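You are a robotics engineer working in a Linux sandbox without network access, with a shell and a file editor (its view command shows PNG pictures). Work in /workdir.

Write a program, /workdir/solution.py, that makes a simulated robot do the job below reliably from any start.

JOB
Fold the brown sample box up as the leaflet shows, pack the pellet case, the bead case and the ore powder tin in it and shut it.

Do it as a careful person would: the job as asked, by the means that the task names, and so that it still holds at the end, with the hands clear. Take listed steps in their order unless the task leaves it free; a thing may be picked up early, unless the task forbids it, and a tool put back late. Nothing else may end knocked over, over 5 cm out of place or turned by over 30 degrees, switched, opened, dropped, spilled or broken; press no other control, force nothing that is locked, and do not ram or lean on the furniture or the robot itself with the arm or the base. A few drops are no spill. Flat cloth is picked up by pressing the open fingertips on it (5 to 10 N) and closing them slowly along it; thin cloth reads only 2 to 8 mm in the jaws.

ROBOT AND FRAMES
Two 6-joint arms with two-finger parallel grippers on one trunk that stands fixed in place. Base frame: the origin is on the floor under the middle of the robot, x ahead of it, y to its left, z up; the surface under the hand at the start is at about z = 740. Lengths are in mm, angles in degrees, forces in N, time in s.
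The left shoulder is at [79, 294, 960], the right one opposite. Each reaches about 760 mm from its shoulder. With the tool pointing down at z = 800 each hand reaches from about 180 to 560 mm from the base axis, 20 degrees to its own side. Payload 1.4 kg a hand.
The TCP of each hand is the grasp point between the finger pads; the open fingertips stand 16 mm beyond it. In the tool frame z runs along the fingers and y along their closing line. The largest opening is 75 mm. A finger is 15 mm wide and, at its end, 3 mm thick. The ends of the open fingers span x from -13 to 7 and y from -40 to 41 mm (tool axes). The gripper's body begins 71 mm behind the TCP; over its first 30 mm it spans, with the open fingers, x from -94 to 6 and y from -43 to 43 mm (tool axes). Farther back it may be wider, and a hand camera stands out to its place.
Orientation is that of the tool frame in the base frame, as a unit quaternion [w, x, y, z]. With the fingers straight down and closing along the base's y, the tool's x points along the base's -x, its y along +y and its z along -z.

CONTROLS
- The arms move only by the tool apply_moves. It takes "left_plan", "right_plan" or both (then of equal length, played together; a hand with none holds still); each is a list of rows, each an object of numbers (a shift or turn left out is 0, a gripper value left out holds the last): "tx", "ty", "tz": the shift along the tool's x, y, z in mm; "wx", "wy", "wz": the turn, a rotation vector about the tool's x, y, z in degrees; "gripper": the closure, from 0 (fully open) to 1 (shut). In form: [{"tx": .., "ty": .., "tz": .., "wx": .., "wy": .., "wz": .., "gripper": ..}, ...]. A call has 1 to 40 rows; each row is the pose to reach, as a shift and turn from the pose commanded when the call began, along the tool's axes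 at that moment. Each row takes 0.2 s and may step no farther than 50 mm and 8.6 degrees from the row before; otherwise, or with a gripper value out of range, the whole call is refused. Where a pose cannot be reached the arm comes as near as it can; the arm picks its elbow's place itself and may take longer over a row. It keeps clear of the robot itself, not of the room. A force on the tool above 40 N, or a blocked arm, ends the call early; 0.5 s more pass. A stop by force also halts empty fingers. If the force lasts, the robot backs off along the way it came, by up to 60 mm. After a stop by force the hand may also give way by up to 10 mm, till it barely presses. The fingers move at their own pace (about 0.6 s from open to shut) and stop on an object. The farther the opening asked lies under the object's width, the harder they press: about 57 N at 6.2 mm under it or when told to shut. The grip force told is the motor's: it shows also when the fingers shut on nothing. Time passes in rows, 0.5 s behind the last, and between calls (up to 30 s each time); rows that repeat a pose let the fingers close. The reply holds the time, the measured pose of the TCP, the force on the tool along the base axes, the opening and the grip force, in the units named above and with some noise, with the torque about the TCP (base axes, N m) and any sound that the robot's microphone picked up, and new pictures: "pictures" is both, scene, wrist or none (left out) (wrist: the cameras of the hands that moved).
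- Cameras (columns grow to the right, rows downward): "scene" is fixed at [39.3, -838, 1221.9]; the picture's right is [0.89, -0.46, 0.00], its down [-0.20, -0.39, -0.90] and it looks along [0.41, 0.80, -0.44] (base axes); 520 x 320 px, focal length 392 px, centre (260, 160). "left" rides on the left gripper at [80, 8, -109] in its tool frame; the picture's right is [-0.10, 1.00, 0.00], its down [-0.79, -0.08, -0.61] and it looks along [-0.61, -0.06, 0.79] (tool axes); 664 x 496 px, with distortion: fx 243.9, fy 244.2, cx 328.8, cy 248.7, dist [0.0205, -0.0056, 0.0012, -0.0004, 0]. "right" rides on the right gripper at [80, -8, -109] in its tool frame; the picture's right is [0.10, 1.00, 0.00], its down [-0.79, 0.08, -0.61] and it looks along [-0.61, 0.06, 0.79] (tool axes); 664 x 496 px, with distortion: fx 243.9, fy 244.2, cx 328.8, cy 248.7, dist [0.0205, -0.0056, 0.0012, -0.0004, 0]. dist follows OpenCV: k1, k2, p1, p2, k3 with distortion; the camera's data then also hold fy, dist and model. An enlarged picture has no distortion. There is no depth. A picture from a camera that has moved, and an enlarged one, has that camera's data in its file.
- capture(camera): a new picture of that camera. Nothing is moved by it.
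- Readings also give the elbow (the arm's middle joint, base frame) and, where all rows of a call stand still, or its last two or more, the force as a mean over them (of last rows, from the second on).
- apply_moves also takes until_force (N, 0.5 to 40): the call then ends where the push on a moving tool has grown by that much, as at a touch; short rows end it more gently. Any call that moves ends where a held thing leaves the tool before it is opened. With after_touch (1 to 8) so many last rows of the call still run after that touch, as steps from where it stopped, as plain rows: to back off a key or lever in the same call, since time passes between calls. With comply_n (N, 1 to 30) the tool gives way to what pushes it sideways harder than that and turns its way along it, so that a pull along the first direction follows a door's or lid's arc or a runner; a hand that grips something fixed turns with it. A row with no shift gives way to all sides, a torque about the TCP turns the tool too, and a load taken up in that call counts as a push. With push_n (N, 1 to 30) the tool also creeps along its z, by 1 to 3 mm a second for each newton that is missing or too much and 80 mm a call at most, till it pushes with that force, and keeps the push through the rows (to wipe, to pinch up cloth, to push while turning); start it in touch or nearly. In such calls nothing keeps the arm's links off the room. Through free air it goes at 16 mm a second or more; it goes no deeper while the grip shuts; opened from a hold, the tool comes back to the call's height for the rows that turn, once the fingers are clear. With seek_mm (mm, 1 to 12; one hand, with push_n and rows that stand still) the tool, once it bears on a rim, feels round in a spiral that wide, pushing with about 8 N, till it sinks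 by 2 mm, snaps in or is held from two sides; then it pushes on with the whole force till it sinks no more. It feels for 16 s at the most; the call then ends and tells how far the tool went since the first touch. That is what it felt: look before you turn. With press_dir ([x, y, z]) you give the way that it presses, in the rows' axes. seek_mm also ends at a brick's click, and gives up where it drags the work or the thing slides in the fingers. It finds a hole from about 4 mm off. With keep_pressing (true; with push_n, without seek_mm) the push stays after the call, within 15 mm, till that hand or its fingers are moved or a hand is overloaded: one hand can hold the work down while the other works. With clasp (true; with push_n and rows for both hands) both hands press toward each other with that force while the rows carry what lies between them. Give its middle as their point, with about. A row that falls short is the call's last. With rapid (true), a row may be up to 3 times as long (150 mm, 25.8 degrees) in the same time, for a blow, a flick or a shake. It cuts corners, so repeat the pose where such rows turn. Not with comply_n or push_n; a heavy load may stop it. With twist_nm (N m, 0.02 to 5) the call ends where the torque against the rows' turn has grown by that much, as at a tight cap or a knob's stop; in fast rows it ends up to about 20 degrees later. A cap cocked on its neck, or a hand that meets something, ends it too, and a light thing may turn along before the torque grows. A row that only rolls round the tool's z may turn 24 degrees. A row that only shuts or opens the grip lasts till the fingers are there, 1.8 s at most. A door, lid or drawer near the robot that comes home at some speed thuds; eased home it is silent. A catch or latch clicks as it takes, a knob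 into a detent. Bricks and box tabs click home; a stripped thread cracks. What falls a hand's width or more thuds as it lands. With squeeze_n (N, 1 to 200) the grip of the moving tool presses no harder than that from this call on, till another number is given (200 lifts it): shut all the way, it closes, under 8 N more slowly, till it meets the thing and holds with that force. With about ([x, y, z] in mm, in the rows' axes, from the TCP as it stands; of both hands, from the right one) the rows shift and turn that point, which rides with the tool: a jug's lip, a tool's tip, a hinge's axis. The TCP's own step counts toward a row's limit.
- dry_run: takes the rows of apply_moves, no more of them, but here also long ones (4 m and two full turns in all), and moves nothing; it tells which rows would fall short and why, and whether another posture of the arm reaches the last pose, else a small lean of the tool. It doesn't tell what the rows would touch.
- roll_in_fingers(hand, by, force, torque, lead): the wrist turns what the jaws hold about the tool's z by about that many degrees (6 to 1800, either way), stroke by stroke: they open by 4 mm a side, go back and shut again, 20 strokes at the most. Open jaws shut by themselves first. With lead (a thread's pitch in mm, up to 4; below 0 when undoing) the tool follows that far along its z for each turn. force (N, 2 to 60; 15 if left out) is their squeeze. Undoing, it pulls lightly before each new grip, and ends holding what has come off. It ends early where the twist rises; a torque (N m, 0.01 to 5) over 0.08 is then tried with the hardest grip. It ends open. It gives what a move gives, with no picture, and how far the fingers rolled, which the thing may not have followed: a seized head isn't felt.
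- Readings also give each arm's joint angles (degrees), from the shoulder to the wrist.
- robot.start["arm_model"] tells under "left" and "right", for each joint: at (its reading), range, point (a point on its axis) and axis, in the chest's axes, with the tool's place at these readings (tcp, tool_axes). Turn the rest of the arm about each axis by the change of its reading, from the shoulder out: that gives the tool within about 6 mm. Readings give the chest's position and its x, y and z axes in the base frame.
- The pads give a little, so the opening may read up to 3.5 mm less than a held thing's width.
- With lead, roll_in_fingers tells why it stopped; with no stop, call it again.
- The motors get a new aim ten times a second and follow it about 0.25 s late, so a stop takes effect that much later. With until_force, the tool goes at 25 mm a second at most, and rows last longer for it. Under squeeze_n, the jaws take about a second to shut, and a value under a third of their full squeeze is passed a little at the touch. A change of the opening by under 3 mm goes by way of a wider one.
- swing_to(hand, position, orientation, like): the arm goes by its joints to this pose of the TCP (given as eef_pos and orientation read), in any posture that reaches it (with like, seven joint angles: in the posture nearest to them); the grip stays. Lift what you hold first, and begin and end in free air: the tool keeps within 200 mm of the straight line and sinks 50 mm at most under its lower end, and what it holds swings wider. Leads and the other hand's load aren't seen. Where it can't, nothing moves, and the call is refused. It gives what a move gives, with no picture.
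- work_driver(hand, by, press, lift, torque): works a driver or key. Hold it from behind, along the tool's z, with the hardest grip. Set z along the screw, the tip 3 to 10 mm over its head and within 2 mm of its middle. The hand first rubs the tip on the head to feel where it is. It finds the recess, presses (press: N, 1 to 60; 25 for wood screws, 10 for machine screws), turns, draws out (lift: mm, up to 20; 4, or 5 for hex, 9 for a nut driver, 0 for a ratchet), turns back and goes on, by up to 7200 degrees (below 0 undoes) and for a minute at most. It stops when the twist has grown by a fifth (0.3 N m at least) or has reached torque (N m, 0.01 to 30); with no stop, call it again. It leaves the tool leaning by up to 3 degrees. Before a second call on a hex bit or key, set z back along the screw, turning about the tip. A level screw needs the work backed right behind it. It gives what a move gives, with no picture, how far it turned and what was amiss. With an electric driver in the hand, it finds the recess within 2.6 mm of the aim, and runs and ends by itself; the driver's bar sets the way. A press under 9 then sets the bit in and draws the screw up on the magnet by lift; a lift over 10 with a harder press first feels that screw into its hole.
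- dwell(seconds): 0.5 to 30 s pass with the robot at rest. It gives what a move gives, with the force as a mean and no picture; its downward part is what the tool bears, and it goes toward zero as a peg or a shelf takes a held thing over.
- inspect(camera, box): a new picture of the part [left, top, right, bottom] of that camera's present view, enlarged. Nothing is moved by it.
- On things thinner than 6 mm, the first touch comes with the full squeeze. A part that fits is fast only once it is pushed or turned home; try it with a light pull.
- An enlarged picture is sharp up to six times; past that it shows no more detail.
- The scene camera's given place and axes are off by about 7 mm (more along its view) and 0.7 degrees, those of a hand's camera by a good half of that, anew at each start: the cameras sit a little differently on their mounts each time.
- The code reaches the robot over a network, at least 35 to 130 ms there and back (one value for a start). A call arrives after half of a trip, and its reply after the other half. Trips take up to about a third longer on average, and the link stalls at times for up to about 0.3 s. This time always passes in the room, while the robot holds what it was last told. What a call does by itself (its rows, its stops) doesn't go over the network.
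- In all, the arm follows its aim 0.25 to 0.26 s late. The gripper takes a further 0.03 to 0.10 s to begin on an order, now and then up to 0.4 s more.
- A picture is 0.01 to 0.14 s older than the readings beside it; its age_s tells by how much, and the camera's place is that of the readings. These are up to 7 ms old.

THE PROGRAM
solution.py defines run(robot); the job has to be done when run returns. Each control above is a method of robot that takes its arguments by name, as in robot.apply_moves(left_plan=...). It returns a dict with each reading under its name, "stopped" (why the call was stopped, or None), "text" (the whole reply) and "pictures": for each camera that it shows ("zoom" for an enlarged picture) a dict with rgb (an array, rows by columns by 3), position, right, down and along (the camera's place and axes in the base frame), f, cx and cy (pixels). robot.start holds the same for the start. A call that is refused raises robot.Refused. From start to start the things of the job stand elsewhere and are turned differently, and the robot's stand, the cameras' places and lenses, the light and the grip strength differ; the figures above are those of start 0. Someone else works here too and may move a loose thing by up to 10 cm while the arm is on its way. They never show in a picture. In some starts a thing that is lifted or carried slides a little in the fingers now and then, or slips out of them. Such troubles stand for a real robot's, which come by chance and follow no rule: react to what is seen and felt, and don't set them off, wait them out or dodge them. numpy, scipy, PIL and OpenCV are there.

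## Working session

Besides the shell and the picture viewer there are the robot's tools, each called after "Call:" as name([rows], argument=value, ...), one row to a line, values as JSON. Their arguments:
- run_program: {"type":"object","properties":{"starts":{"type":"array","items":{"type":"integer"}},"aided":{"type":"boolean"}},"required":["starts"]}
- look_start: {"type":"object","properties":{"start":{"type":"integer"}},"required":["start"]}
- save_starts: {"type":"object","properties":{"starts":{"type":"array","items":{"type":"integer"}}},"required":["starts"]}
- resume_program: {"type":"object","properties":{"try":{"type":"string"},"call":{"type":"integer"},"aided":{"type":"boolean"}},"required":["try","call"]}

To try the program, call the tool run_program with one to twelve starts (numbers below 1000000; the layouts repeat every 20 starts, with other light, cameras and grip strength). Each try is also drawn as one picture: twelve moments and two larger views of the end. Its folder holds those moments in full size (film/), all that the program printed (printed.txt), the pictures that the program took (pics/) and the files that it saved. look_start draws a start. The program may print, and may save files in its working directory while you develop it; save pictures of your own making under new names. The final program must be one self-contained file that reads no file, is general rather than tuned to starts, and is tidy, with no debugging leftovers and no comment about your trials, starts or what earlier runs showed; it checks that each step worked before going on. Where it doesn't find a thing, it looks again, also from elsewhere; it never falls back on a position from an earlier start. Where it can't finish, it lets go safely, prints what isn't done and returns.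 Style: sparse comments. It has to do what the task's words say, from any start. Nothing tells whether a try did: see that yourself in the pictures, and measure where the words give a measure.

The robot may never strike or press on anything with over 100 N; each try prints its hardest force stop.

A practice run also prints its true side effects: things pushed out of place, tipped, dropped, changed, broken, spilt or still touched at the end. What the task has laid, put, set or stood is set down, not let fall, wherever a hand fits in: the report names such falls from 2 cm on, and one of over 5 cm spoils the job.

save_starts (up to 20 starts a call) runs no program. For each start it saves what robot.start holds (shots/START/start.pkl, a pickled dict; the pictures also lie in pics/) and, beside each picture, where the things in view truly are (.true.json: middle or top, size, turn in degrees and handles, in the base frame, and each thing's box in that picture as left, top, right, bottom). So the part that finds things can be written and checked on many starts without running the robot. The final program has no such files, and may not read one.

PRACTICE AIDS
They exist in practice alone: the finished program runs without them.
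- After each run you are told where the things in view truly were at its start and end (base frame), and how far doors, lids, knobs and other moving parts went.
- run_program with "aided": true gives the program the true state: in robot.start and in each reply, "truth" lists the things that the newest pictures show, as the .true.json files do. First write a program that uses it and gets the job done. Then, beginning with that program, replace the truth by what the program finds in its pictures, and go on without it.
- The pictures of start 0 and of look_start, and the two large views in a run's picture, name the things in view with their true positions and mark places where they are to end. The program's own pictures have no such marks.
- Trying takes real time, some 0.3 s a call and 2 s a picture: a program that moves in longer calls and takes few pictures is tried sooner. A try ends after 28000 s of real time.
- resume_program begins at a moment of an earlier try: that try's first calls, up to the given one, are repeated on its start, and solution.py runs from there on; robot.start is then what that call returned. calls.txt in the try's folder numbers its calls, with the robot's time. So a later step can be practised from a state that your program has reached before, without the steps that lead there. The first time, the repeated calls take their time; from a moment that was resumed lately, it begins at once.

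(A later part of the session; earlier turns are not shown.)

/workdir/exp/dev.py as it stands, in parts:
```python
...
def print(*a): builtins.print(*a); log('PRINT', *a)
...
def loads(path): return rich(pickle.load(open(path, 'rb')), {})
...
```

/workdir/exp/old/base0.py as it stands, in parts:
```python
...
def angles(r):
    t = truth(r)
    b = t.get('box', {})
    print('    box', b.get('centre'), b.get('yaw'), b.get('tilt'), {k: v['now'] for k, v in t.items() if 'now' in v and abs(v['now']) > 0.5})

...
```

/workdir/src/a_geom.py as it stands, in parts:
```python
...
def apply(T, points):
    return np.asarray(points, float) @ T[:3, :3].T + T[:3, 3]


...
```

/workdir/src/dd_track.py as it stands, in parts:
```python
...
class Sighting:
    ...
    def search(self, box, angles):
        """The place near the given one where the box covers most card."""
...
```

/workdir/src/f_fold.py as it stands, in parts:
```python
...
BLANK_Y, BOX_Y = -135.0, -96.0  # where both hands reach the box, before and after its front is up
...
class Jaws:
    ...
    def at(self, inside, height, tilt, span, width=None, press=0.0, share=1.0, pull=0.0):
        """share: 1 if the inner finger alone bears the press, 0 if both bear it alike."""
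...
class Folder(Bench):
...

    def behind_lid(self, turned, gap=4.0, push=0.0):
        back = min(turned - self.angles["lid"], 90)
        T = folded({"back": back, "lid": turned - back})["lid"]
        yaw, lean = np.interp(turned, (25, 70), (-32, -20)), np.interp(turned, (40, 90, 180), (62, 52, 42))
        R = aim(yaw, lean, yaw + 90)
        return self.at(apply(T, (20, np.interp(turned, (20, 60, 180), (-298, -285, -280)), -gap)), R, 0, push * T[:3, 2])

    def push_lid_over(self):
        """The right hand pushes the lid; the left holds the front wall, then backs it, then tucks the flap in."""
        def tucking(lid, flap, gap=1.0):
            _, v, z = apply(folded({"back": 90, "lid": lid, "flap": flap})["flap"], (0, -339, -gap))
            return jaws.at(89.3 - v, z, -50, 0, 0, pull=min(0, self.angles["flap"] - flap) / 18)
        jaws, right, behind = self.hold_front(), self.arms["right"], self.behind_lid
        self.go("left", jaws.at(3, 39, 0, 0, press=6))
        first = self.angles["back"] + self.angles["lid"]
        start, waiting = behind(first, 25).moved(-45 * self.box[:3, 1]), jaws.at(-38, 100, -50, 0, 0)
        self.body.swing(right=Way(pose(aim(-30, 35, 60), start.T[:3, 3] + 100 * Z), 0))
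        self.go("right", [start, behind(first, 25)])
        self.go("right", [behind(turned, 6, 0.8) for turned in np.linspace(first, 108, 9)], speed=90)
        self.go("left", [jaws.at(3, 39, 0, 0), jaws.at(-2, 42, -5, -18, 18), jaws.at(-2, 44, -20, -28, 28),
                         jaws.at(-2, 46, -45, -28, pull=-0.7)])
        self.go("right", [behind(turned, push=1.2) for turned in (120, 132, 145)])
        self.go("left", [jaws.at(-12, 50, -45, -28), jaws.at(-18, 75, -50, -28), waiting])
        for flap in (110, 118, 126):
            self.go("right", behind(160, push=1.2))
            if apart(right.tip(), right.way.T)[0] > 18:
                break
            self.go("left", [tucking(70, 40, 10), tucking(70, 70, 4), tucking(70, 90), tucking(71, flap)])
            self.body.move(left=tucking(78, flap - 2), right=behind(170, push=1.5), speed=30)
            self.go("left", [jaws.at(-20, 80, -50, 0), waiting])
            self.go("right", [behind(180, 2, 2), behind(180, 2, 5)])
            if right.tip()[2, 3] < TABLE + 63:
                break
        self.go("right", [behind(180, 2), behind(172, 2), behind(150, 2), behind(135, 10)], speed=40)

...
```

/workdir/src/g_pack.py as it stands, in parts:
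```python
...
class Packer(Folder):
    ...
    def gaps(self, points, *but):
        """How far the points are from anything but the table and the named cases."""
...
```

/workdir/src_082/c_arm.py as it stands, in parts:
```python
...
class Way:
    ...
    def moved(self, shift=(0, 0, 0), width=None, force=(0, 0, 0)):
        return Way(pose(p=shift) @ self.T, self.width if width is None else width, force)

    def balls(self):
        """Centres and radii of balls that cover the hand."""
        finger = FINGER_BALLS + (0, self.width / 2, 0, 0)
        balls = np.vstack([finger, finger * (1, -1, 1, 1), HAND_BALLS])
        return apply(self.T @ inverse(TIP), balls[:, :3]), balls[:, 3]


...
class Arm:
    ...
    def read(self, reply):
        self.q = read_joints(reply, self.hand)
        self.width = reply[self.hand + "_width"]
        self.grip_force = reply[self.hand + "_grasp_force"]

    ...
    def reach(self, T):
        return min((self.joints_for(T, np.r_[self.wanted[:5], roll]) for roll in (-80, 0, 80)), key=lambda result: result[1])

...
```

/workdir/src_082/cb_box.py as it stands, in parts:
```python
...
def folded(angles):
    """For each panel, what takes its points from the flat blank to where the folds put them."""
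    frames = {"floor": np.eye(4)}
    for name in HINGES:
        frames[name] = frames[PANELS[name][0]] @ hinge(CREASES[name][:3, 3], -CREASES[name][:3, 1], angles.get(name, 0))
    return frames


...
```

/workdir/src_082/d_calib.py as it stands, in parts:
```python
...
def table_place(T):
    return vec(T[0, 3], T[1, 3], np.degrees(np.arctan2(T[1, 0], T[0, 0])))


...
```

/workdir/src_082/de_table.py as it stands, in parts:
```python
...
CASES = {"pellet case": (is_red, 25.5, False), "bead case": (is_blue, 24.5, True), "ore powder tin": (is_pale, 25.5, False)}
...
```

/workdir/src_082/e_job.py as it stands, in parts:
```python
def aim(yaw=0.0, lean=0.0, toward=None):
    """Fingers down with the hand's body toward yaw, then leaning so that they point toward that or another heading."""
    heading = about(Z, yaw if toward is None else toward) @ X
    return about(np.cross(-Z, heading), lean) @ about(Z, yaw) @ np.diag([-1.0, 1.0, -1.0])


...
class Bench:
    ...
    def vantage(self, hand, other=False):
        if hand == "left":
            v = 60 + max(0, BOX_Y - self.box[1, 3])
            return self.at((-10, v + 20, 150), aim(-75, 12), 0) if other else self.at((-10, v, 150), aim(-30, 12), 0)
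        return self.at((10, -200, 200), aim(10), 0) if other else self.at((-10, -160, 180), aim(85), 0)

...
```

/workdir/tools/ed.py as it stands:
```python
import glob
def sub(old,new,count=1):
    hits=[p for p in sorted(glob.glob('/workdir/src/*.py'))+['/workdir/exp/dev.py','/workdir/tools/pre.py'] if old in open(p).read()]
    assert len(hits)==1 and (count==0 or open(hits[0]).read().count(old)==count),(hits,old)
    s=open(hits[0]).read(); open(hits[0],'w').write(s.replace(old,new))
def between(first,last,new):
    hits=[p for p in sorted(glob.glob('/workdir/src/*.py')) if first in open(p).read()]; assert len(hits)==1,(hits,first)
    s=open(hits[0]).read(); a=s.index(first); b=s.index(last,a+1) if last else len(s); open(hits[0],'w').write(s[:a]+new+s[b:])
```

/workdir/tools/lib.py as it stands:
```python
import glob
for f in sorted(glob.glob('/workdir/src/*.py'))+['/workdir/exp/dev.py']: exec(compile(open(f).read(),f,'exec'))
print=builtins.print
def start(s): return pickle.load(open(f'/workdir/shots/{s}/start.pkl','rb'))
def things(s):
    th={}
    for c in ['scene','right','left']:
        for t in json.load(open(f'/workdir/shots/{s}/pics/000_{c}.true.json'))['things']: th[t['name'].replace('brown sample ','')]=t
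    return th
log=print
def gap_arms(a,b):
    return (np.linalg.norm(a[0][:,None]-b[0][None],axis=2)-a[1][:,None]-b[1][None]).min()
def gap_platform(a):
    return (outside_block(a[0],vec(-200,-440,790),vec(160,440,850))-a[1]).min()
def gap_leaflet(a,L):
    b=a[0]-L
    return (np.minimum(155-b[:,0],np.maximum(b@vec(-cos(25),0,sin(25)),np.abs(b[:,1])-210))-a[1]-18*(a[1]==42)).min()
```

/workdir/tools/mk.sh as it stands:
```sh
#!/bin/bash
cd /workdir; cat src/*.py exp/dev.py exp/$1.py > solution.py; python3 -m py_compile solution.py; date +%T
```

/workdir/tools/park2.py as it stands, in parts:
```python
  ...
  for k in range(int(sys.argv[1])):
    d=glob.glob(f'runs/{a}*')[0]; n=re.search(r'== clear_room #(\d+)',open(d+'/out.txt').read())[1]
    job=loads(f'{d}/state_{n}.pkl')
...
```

View /workdir/pics/m.png

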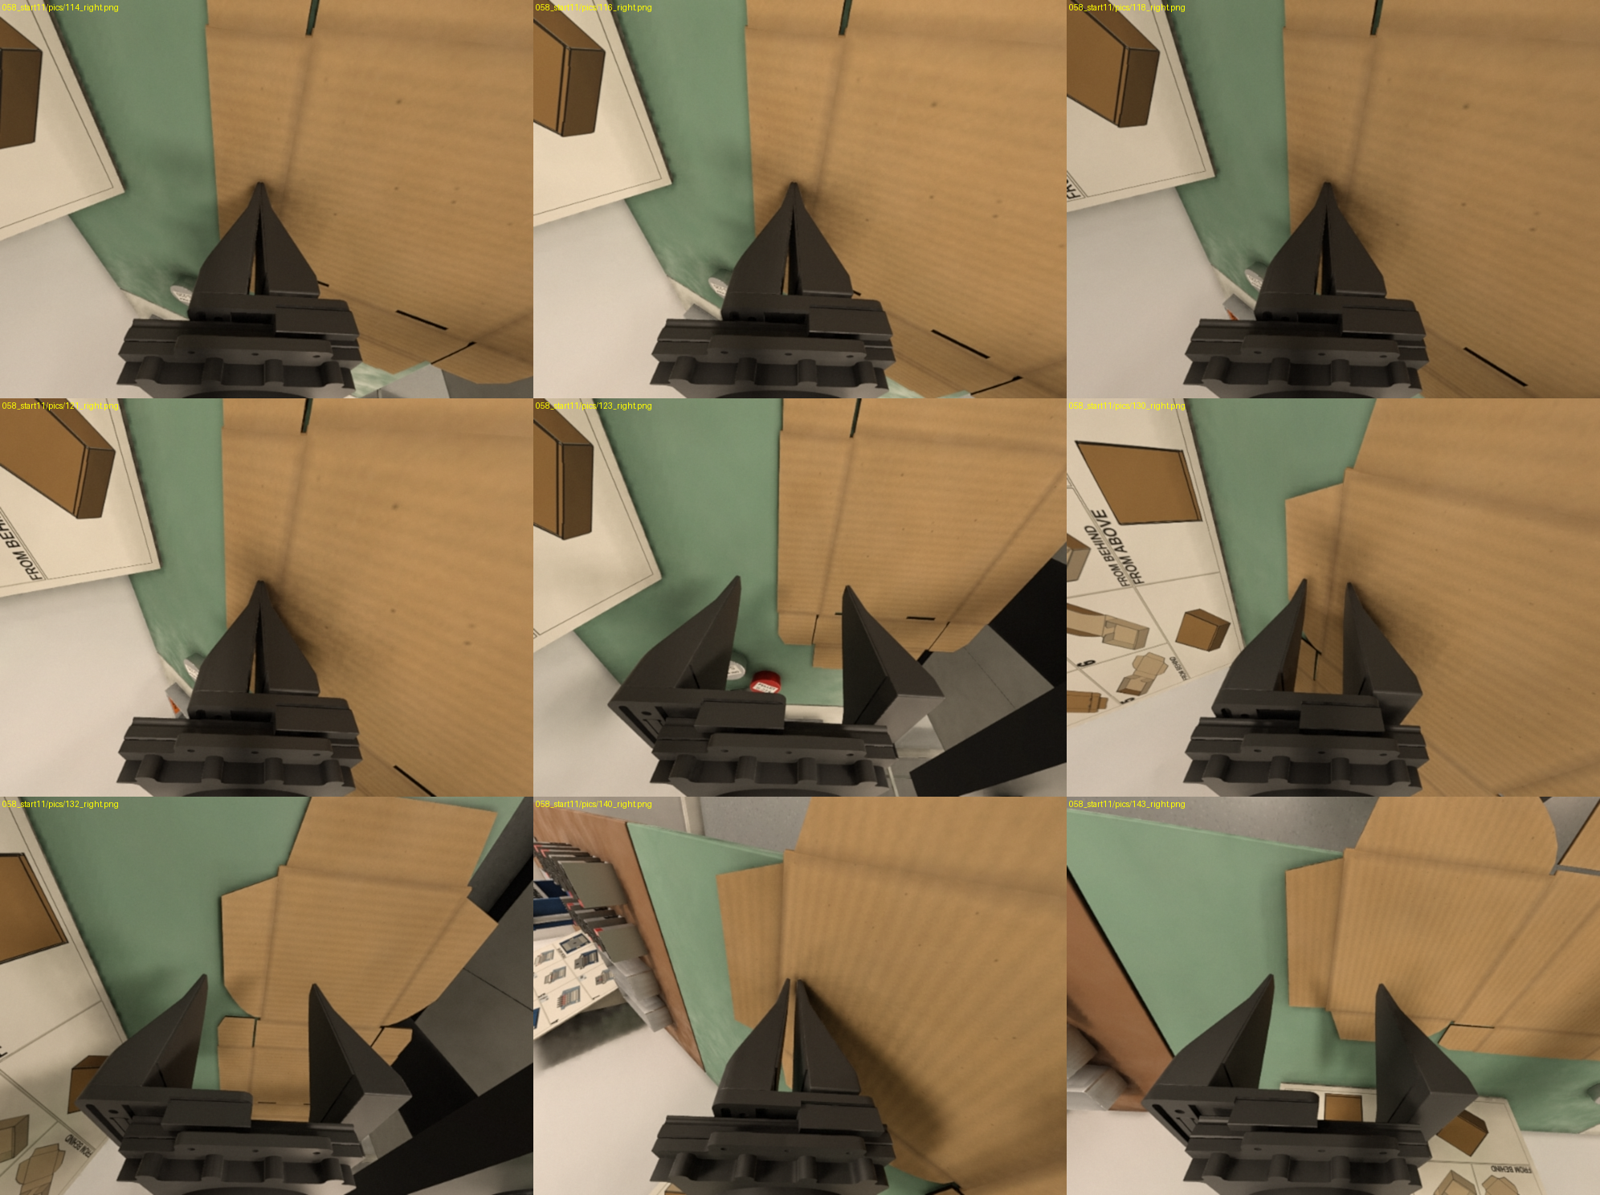

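```bash
cd /workdir; python3 - <<'E'
import cv2,glob,numpy as np
d='runs/082_start119/pics/'
ims=[cv2.imread(glob.glob(d+f'{n}_*.png')[0]) for n in (477,480,499,502)]
cv2.imwrite('pics/m119.png',np.vstack([np.hstack(ims[:2]),np.hstack(ims[2:])]))
E
cat runs/082_start119/pics/499_left.json | head -c 600; echo; cat runs/082_start119/pics/502_left.json | head -c 300
```

```text
{"position": [315.5, 27.7, 999.5], "right": [0.6645, 0.7447, 0.0622], "down": [0.4419, -0.4587, 0.7709], "along": [0.6027, -0.4849, -0.6339], "f": 243.9, "cx": 328.8, "cy": 248.7, "fy": 244.2, "dist": [0.0205, -0.0056, 0.0012, -0.0004, 0], "model": "radial", "age_s": 0.029}
{"position": [315.5, 27.5, 999.5], "right": [0.6648, 0.7444, 0.0623], "down": [0.4415, -0.4588, 0.771], "along": [0.6026, -0.4851, -0.6338], "f": 243.9, "cx": 328.8, "cy": 248.7, "fy": 244.2, "dist": [0.0205, -0.0056, 0.0012, -0.0004, 0], "model": "radial", "age_s": 0.028}
```

View /workdir/pics/m119.png

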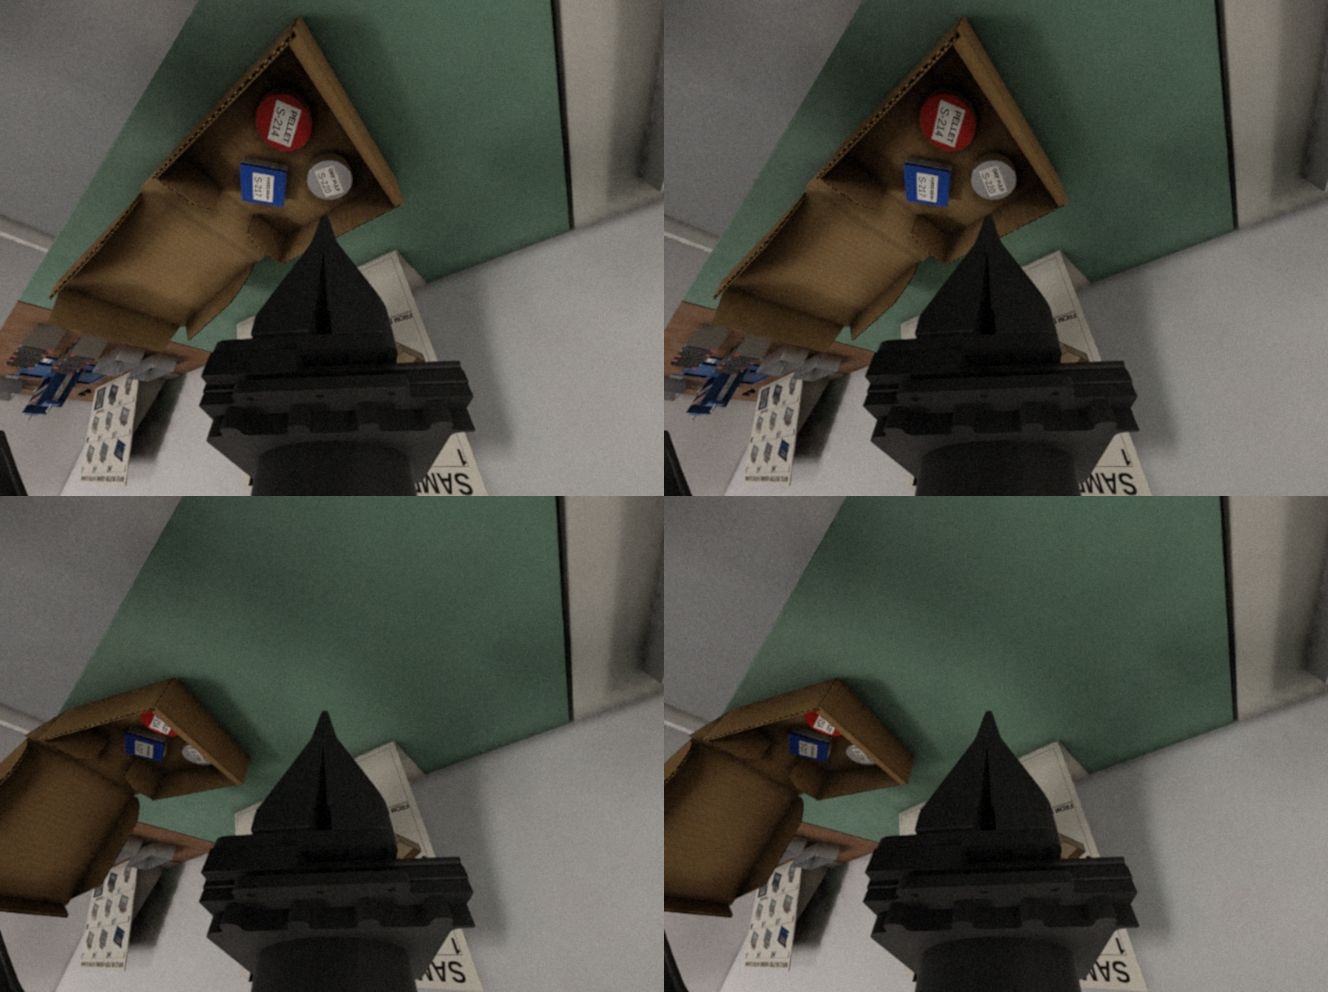

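```bash
cd /workdir; cp solution.py final_082.py; cat > exp/peek.py <<'E'
def run(robot):
    s = robot.start
    print(s["right_eef_pos"], s["left_eef_pos"], s["right_orientation"], s["right_joint angles"])
    r = robot.inspect(camera="scene", box=[180, 40, 400, 230])
    seen = {}
    for r in (r, robot.capture(camera="left"), robot.capture(camera="right")):
        t = r.get("truth") or []
        t = t["things"] if isinstance(t, dict) else t
        seen.update({x["name"].replace("brown sample box", ""): x for x in t})
    print({k: v.get("now", (v.get("centre"), v.get("yaw"), v.get("tilt"))) for k, v in seen.items() if k == "" or "lid" in k or "back wall" in k})
E
cp exp/peek.py solution.py
```

```text
(no output)
```

Call:
resume_program(try="082_start119", call=441, aided=true)

```text
start 119: the program ran to its end; ended at 872 s after 3 calls; force stops 0; side effects: sample box lid is still touched; picture: runs/083_start119/film.png
truly, at the start (base frame, mm): brown sample box middle [435.0, -233.0, 741.0], turned -171.0 degrees; pellet case middle [390.0, 97.0, 749.0], turned -116.0 degrees; brown sample box inside top [436.0, -234.0, 743.0], turned -171.0 degrees; bead case middle [388.0, 12.0, 749.0], turned -63.0 degrees; ore powder tin middle [627.0, -16.0, 749.0], turned -22.0 degrees; brown sample box right side middle [326.0, -250.0, 741.0], turned to -0.0 degrees (shut 90.0, open 0.0); brown sample box right front ear middle [308.0, -137.0, 741.0], turned to -0.0 degrees (shut 90.0, open 0.0); clean marker middle [323.0, 400.0, 749.0], turned -90.0 degrees; brown sample box front wall middle [417.0, -118.0, 741.0], turned to -0.0 degrees (shut 90.0, open 0.0); brown sample box wall top middle [412.0, -89.0, 741.0], turned to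 -0.0 degrees (shut 90.0, open 0.0); brown sample box right back ear middle [344.0, -364.0, 741.0], turned to 0.0 degrees (shut 90.0, open 0.0); brown sample box inner wall middle [408.0, -60.0, 741.0], turned to -0.0 degrees (shut 90.0, open 0.0); brown sample box back wall middle [453.0, -347.0, 741.0], turned to -0.0 degrees (shut 90.0, open 0.0); brown sample box left side middle [545.0, -215.0, 741.0], turned to -0.0 degrees (shut 90.0, open 0.0); brown sample box left front ear middle [526.0, -102.0, 741.0], turned to -0.0 degrees (shut 90.0, open 0.0); cloth tray middle [506.0, 379.0, 755.0], turned -90.0 degrees
truly, at the end (base frame, mm): brown sample box middle [394.0, -140.0, 741.0], turned 175.0 degrees; brown sample box lid flap middle [402.0, -57.0, 811.0], turned to 71.9 degrees (shut 90.0, open 0.0); brown sample box wall top middle [402.0, -54.0, 795.0], turned to 80.4 degrees (shut 90.0, open 0.0); brown sample box front wall middle [402.0, -51.0, 768.0], turned to 89.6 degrees (shut 90.0, open 0.0); brown sample box inner wall middle [402.0, -58.0, 769.0], turned to 98.8 degrees (shut 90.0, open 0.0); brown sample box lid middle [393.0, -149.0, 812.0], turned to 81.2 degrees (shut 90.0, open 0.0); brown sample box right front ear middle [348.0, -49.0, 767.0], turned to 89.6 degrees (shut 90.0, open 0.0); brown sample box right lid wing middle [315.0, -134.0, 793.0], turned to 90.2 degrees (shut 90.0, open 0.0); brown sample box right side middle [311.0, -132.0, 768.0], turned to 91.2 degrees (shut 90.0, open 0.0); brown sample box back wall middle [385.0, -230.0, 768.0], turned to 86.6 degrees (shut 90.0, open 0.0); sample box leaflet middle [680.0, -282.0, 885.0], turned -90.0 degrees; cloth tray middle [506.0, 379.0, 755.0], turned -90.0 degrees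; clean marker middle [323.0, 400.0, 749.0], turned -90.0 degrees
truly, parts that move: brown sample box right side turns from 90 (shut) to 0 (open) degrees: -0 at the start, -0 to 126.8 on the way, 91.2 at the end; brown sample box right front ear turns from 90 (shut) to 0 (open) degrees: -0 at the start, -0 to 150.4 on the way, 89.6 at the end; brown sample box front wall turns from 90 (shut) to 0 (open) degrees: -0 at the start, -0 to 90.5 on the way, 89.6 at the end; brown sample box wall top turns from 90 (shut) to 0 (open) degrees: -0 at the start, -0.3 to 97 on the way, 80.4 at the end; brown sample box right back ear turns from 90 (shut) to 0 (open) degrees: 0 at the start, 0 to 170.1 on the way, 88.3 at the end; brown sample box inner wall turns from 90 (shut) to 0 (open) degrees: -0 at the start, -0 to 110.6 on the way, 98.8 at the end; brown sample box back wall turns from 90 (shut) to 0 (open) degrees: -0 at the start, -0.8 to 86.6 on the way, 86.6 at the end; brown sample box left side turns from 90 (shut) to 0 (open) degrees: -0 at the start, -0 to 137.3 on the way, 91.2 at the end
[422.3, -65.5, 829.1] [429.9, -25.8, 812.9] [0.036, 0.21, 0.912, 0.351] [17.0, 32.3, 0.0, 113.0, 7.5, 57.6, 51.0]
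{'': ([394.0, -140.0, 741.0], 175.0, 0), ' lid flap': 71.9, ' lid': 81.2, ' left lid wing': 91.3, ' right lid wing': 90.2}
```

```bash
cd /workdir; cp final_082.py solution.py; ls runs/083_start119/pics; python3 - <<'E'
import cv2,glob,numpy as np
fs=sorted(glob.glob('runs/083_start119/pics/*.png'))[-3:]
ims=[cv2.resize(cv2.imread(f),(664,496)) for f in fs]
cv2.imwrite('pics/m119.png',np.uint8(np.clip(np.hstack(ims)*1.5,0,255)))
E
```

```text
494_zoom.json
494_zoom.png
495_left.json
495_left.png
496_right.json
496_right.png
```

View /workdir/pics/m119.png

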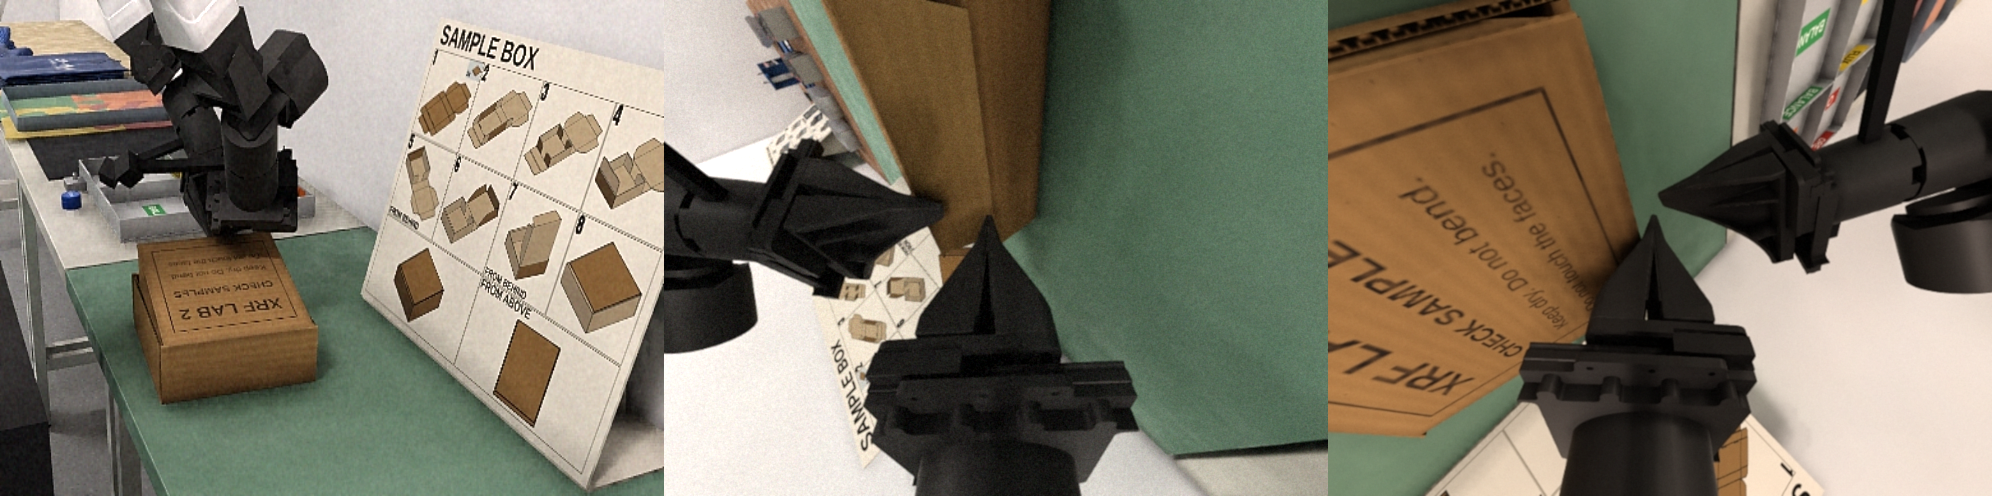

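```bash
cd /workdir; for d in runs/078_* runs/081_*; do awk '/== shut_lid/{f=1} !f&&/ l \[/{last=$0} f&&/measure_lid.* l \[/&&!p{print FILENAME; print "  "substr(last,1,70); print "  "substr($0,1,110); p=1}' $d/out.txt; done | paste - - - | sed -E 's/runs\///; s/\/out.txt//; s/#[0-9]+ t[0-9]+ [a-z_]+:[0-9]+ l//g; s/e \[[^]]*\]//g' | cut -c1-170; grep push_lid_over runs/081_start61/all.txt | cut -c1-170
```

```text
078_start60	   [ 402.3 -102.7   -1.1]   s0.86	   [ 402.6 -106.1   -1.4]   s0.98 d1.1 back=89 lid=90(94) flap=72(
078_start62	   [382.8 -97.7  -2.4]   s0.88 d1	   [ 382.9 -100.2   -2.3]   s0.99 d1.1 back=90 lid=89(94) flap=73(
078_start65	   [406.7 -96.3   0.5]   s0.90 d1.1	   [ 405.1 -102.    -1.4]   s0.99 d1.1 back=89 lid=90(94) flap=72(
078_start68	   [ 412.8 -102.2   -3.9]   s0.90	   [ 410.2 -109.1   -4.3]   s0.99 d1.1 back=89 lid=89(94) flap=72(
078_start69	   [399.5 -96.7   1.4]   s0.93 d1	   [ 400.5 -101.2    1.2]   s0.98 d1.1 back=89 lid=89(94) flap=72(
078_start71	   [399.1 -96.   -0.4]   s0.95	   [ 398.9 -103.8   -1.1]   s0.98 d1.1 back=89 lid=89(94) flap=
078_start72	   [393.1 -97.8   0.3]   s0.94 d1	   [ 391.  -105.6   -1.2]   s0.98 d1.1 back=90 lid=89(94) flap=74(
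078_start73	   [375.7 -97.   -0.2]   s0.91 d1	   [ 376.3 -100.8   -0.5]   s0.99 d1.1 back=90(88) lid=89(94) flap
078_start75	   [ 378.  -100.1    3.6]   s0	   [ 377.9 -102.6    3.5]   s0.98 d1.1 back=89 lid=89(94) flap=
078_start78	   [ 403.7 -101.4   -1.6]   s0.89	   [ 403.9 -104.3   -1.7]   s0.99 d1.1 back=89 lid=90(94) flap=72(
081_start61	   [380.8 -95.2   0.4]   s0.86 d1	   [381.  -98.   -0.6]   s0.98 d1.1 back=89 lid=89(94) flap=73(85)
081_start64	   [408.1 -95.2  -0.7]   s0.88 d1	   [407.9 -99.9  -0.8]   s0.98 d1.1 back=89 lid=90(94) flap=73(86)
081_start66	   [381.  -96.4   0.1]   s0.85	   [ 380.1 -103.3   -1.1]   s0.98 d1.1 back=89 lid=89(94) flap=72(
081_start70	   [395.4 -98.1   2. ]   s0.88 d1	   [ 396.7 -100.9    0.4]   s0.99 d1.1 back=89 lid=90(94) flap=73(
081_start74	   [402.6 -99.3  -1.5]   s0.93 d1	   [ 401.9 -101.8   -1.5]   s0.99 d1.1 back=90 lid=89(94) flap=73(
081_start76	   [384.5 -95.9   1. ]   s0.90 d1	   [385.5 -99.5   0.7]   s0.95 d1.1 back=90 lid=92(94) flap=71(86)
081_start79	   [397.9 -95.7   0.9]   s0.96 d1.1	   [ 397.7 -104.1   -1.7]   s0.98 d1.1 back=89 lid=89(94) flap=72(
081_start83	   [406.3 -98.6   0. ]   s0.89	   [ 406.5 -102.3   -0.9]   s0.99 d1.1 back=89 lid=89(94) flap=
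081_start89	   [397.3 -96.4   1. ]   s0.91 d1	   [ 402.3 -104.2   -0.1]   s0.98 d1.1 top=80(87) inner=99(92) bac
081_start92	   [403.9 -99.2  -2.3]   s0.94 d1	   [ 402.6 -107.8   -3.6]   s0.98 d1.1 back=90 lid=89(94) flap=72(
081_start97	   [392.6 -95.4   1.6]   s0.89 d1	   [ 392.9 -100.8    1.2]   s0.98 d1.1 back=89(88) lid=89(94) flap
#406 t832 push_lid_over:1463 l [28.2 83.7 40.6] e [ 0.2 -2.6  1.6] r0 F [ 1. -0. -9.] w 8.6 g 59 ft [ 1. -0.  9.]
#407 t836 push_lid_over:1466 r [  20.8 -334.   159.1] e [ 0.8  1.2 -0.4] r0 F [ 0. -1.  2.] w 0.0 g 41 ft [-0.  2.  1.]
#408 t839 push_lid_over:1467 r [  19.3 -291.4   57.5] e [-0.7 -1.2 -2. ] r0 F [0. 1. 0.] w 0.0 g 41 ft [ 0. -2. -2.]
#409 t844 push_lid_over:1468 r [ 20.9 -54.3 191.9] e [ 0.9 -1.3  1.4] r0 F [ 0.  2. -2.] w 0.0 g 41 ft [ 3. -3.  1.]
#410 t847 push_lid_over:1469 l [27.6 84.  52.2] e [-0.4  2.6 -3.7] r1 F [-1.  0.  2.] w 28.0 g 0 ft [2. 0. 2.]
#411 t850 push_lid_over:1471 r [ 19.5  20.5 138.6] e [-0.5 -0.7 -0.3] r0 F [ 0.  2. -3.] w 0.0 g 41 ft [-0. -1.  1.]
#412 t852 push_lid_over:1472 l [ 28.  126.4  98. ] e [-0.  -0.9 -2. ] r0 F [-1.  2.  1.] w 0.0 g 45 ft [ 2. -1. -1.]
#413 t853 push_lid_over:1474 r [ 18.8  36.  105.8] e [-1.2 -2.6 -1.4] r0 F [ 1.  3. -4.] w 0.0 g 41 ft [-2. -2.  2.]
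#414 t856 push_lid_over:1477 l [26.7 69.7 84.5] e [-1.3 -1.1  4.3] r1 F [ 1. -4. -2.] w 0.0 g 45 ft [-3.  3.  1.]
#415 t858 push_lid_over:1478 l [25.3 71.8 59.8] e [-2.7 -2.  -0.8] r1 F [ 0. -1.  0.] w 0.0 g 46 ft [ 0.  2. -0.]
#415 t858 push_lid_over:1478 r [18.7 40.7 82.4] e [-1.3 -4.7 -1.8] r1 F [ 1.  3. -4.] w 0.0 g 41 ft [-1. -1.  2.]
#416 t860 push_lid_over:1479 l [ 27.9 127.   98.7] e [-0.1 -0.3 -1.3] r0 F [-1.  2.  1.] w 0.0 g 45 ft [ 4. -2. -2.]
#417 t861 push_lid_over:1480 r [16.9 42.2 50.1] e [-3.1 -5.8 -8.2] r2 F [ 0.  1. -5.] w 0.0 g 41 ft [ 1. -0.  5.]
#418 t865 push_lid_over:1483 r [ 20.2   1.3 161.2] e [ 0.2  0.3 -0.2] r0 F [-0. -1.  2.] w 0.0 g 41 ft [-3.  1. -2.]
```

```bash
cd /workdir; PYTHONPATH=tools python3 - <<'E'
from ed import *
between("    def behind_lid(self","    def push_lid_over",'''    def behind_lid(self, turned, gap=4.0, push=0.0):
        """The fingertips work their way to the lid's middle, where they bear on it harder and so keep the box from sliding."""
        back = min(turned - self.angles["lid"], 90)
        T = folded({"back": back, "lid": turned - back})["lid"]
        yaw, lean = np.interp(turned, (25, 70), (-32, -20)), np.interp(turned, (40, 90, 180), (62, 52, 42))
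        lever = np.interp(turned, (20, 60, 76, 108), (155, 142, 140, 88))
        return self.at(apply(T, (20, -143 - lever, -gap)), aim(yaw, lean, yaw + 90), 0, push * 140 / lever * T[:3, 2])

''')
sub("jaws.at(-2, 46, -45, -28, pull=-0.7)","jaws.at(-2, 46, -45, -28, pull=-1.1)")
between('''            v = 60 + max(0, BOX_Y''','''        return self.at((10, -200, 200)''','''            way = self.at((-10, 80, 150), aim(-75, 12), 0) if other else self.at((-10, 60, 150), aim(-30, 12), 0)
            return way.moved(max(0, BOX_Y - self.box[1, 3]) * Y)
''')
E
diff -r src_082 src; echo "PEEK = {'push_lid_over': 'scene'}
MAXFAIL = 5" > exp/lid.py; tools/mk.sh lid; grep -n "^def \|^    def " tools/lib.py; ls tools
```

```text
diff -r src_082/e_job.py src/e_job.py
119,120c119,120
<             v = 60 + max(0, BOX_Y - self.box[1, 3])
<             return self.at((-10, v + 20, 150), aim(-75, 12), 0) if other else self.at((-10, v, 150), aim(-30, 12), 0)
---
>             way = self.at((-10, 80, 150), aim(-75, 12), 0) if other else self.at((-10, 60, 150), aim(-30, 12), 0)
>             return way.moved(max(0, BOX_Y - self.box[1, 3]) * Y)
diff -r src_082/f_fold.py src/f_fold.py
360a361
>         """The fingertips work their way to the lid's middle, where they bear on it harder and so keep the box from sliding."""
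364,365c365,366
<         R = aim(yaw, lean, yaw + 90)
<         return self.at(apply(T, (20, np.interp(turned, (20, 60, 180), (-298, -285, -280)), -gap)), R, 0, push * T[:3, 2])
---
>         lever = np.interp(turned, (20, 60, 76, 108), (155, 142, 140, 88))
>         return self.at(apply(T, (20, -143 - lever, -gap)), aim(yaw, lean, yaw + 90), 0, push * 140 / lever * T[:3, 2])
380c381
<                          jaws.at(-2, 46, -45, -28, pull=-0.7)])
---
>                          jaws.at(-2, 46, -45, -28, pull=-1.1)])
12:14:15
4:def start(s): return pickle.load(open(f'/workdir/shots/{s}/start.pkl','rb'))
5:def things(s):
11:def gap_arms(a,b):
13:def gap_platform(a):
15:def gap_leaflet(a,L):
calall.py
cover.py
ed.py
evalall.py
j3.py
jj.sh
layouts.pkl
lib.py
map.py
mk.sh
mont.py
moved.py
out.sh
park.py
park2.py
pre.py
see.py
seecase.py
strokes.py
sum.py
t1.py
t10.py
t11.py
t2.py
t3.py
t30.py
t31.py
t32.py
t33.py
t34.py
t4.py
t5.py
t6.py
t7.py
t8.py
t9.py
v0.py
v1.py
v2.py
v3.py
v4.py
v5.py
v6.py
vlib.py
zs.py
```

```bash
cd /workdir; cat > /tmp/c.py <<'E'
import sys; sys.path.insert(0,'tools')
from lib import *
for a in ('081_start61','081_start64','078_start68'):
    d=glob.glob(f'runs/{a}*')[0]; n=re.search(r'== shut_lid #(\d+)',open(d+'/out.txt').read())[1]
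    job=loads(f'{d}/state_{n}.pkl'); print(a, table_place(job.box))
    arm=job.arms['right']; lid0=job.angles['lid']
    for t in (25,45,60,76,87,98,108,120,145,160,180):
        job.angles.update(lid=lid0); w=job.behind_lid(t); q,miss=arm.reach(w.T); arm.wanted=q
        back=min(t-lid0,90); job.angles.update(back=back,lid=t-back)
        c,r=w.balls(); g=job.gaps(c,*CASES)-r
        far=np.linalg.norm(c-w.T[:3,3],axis=1)>40
        print(t,q,round(miss,1),g[far].min().round(),g[~far].min().round(1))
E
python3 /tmp/c.py
```

```text
081_start61 [380.8 -95.2   0.4]
25 [-39.4  43.4 101.   48.   27.3 -15.7] 0.0 18.0 -1.3
45 [-32.5  33.3 103.2  53.1  27.9 -12.2] 0.0 19.0 2.1
60 [-25.   26.  105.3  51.9  30.5  -5. ] 0.0 20.0 2.7
76 [-15.9  19.3 108.3  46.5  34.    6.1] 0.0 25.0 3.3
87 [ -9.2  16.9 113.8  35.7  37.4  16.2] 0.0 27.0 3.6
98 [ -5.2  17.3 117.2  28.2  39.9  21.5] 0.0 33.0 3.9
108 [ -2.7  18.9 119.5  22.3  41.7  24.5] 0.0 38.0 4.1
120 [  0.7  19.2 120.4  19.   44.1  28.3] 0.0 42.0 4.4
145 [  6.5  22.1 121.6  12.1  48.8  34.2] 0.0 39.0 4.7
160 [  9.   25.1 121.9   8.3  51.2  36.2] 0.0 35.0 4.8
180 [ 10.9  29.8 121.8   4.1  53.8  37.3] 0.0 25.0 4.7
081_start64 [408.1 -95.2  -0.7]
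25 [-36.9  45.2  98.   44.6  27.3  -7. ] 0.0 18.0 -1.3
45 [-30.2  35.6  99.3  50.2  28.1  -4. ] 0.0 19.0 2.1
60 [-23.   29.1 100.7  49.9  30.9   2.4] 0.0 20.0 2.7
76 [-14.4  23.2 102.9  45.4  34.6  12.3] 0.0 25.0 3.3
87 [ -8.   21.1 108.1  35.3  38.1  21.7] 0.0 27.0 3.6
98 [ -4.2  21.7 111.2  28.3  40.6  26.5] 0.0 33.0 3.9
108 [ -1.8  23.2 113.4  22.9  42.4  29.2] 0.0 38.0 4.1
120 [  1.3  23.6 114.1  19.9  44.7  32.7] 0.0 42.0 4.4
145 [  6.8  26.4 114.9  13.7  49.2  38. ] 0.0 39.0 4.7
160 [  9.2  29.3 115.1  10.4  51.5  39.9] 0.0 35.0 4.8
180 [ 10.9  33.8 115.    6.6  54.   40.8] 0.0 25.0 4.7
078_start68 [ 412.8 -102.2   -3.9]
25 [-37.7  41.7 103.6  37.6  30.5  -9.3] 0.0 18.0 -1.3
45 [-30.6  31.9 104.7  43.   31.3  -5.6] 0.0 19.0 2.1
60 [-23.   25.5 105.6  42.6  34.3   1.3] 0.0 20.0 2.7
76 [-14.1  20.  107.1  38.3  38.3  11.6] 0.0 25.0 3.3
87 [ -8.   18.6 111.4  29.1  42.   20.2] 0.0 27.0 3.6
98 [ -4.1  19.4 114.2  22.2  44.6  25. ] 0.0 33.0 3.9
108 [ -1.7  21.1 116.2  16.9  46.5  27.7] 0.0 38.0 4.1
120 [  1.5  21.6 116.6  14.1  48.9  31.1] 0.0 42.0 4.4
145 [  7.1  24.8 117.    8.3  53.6  36.3] 0.0 39.0 4.7
160 [  9.5  27.8 117.    5.1  56.   38.1] 0.0 35.0 4.8
180 [ 11.3  32.4 116.7   1.4  58.4  39. ] 0.0 25.0 4.7
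```

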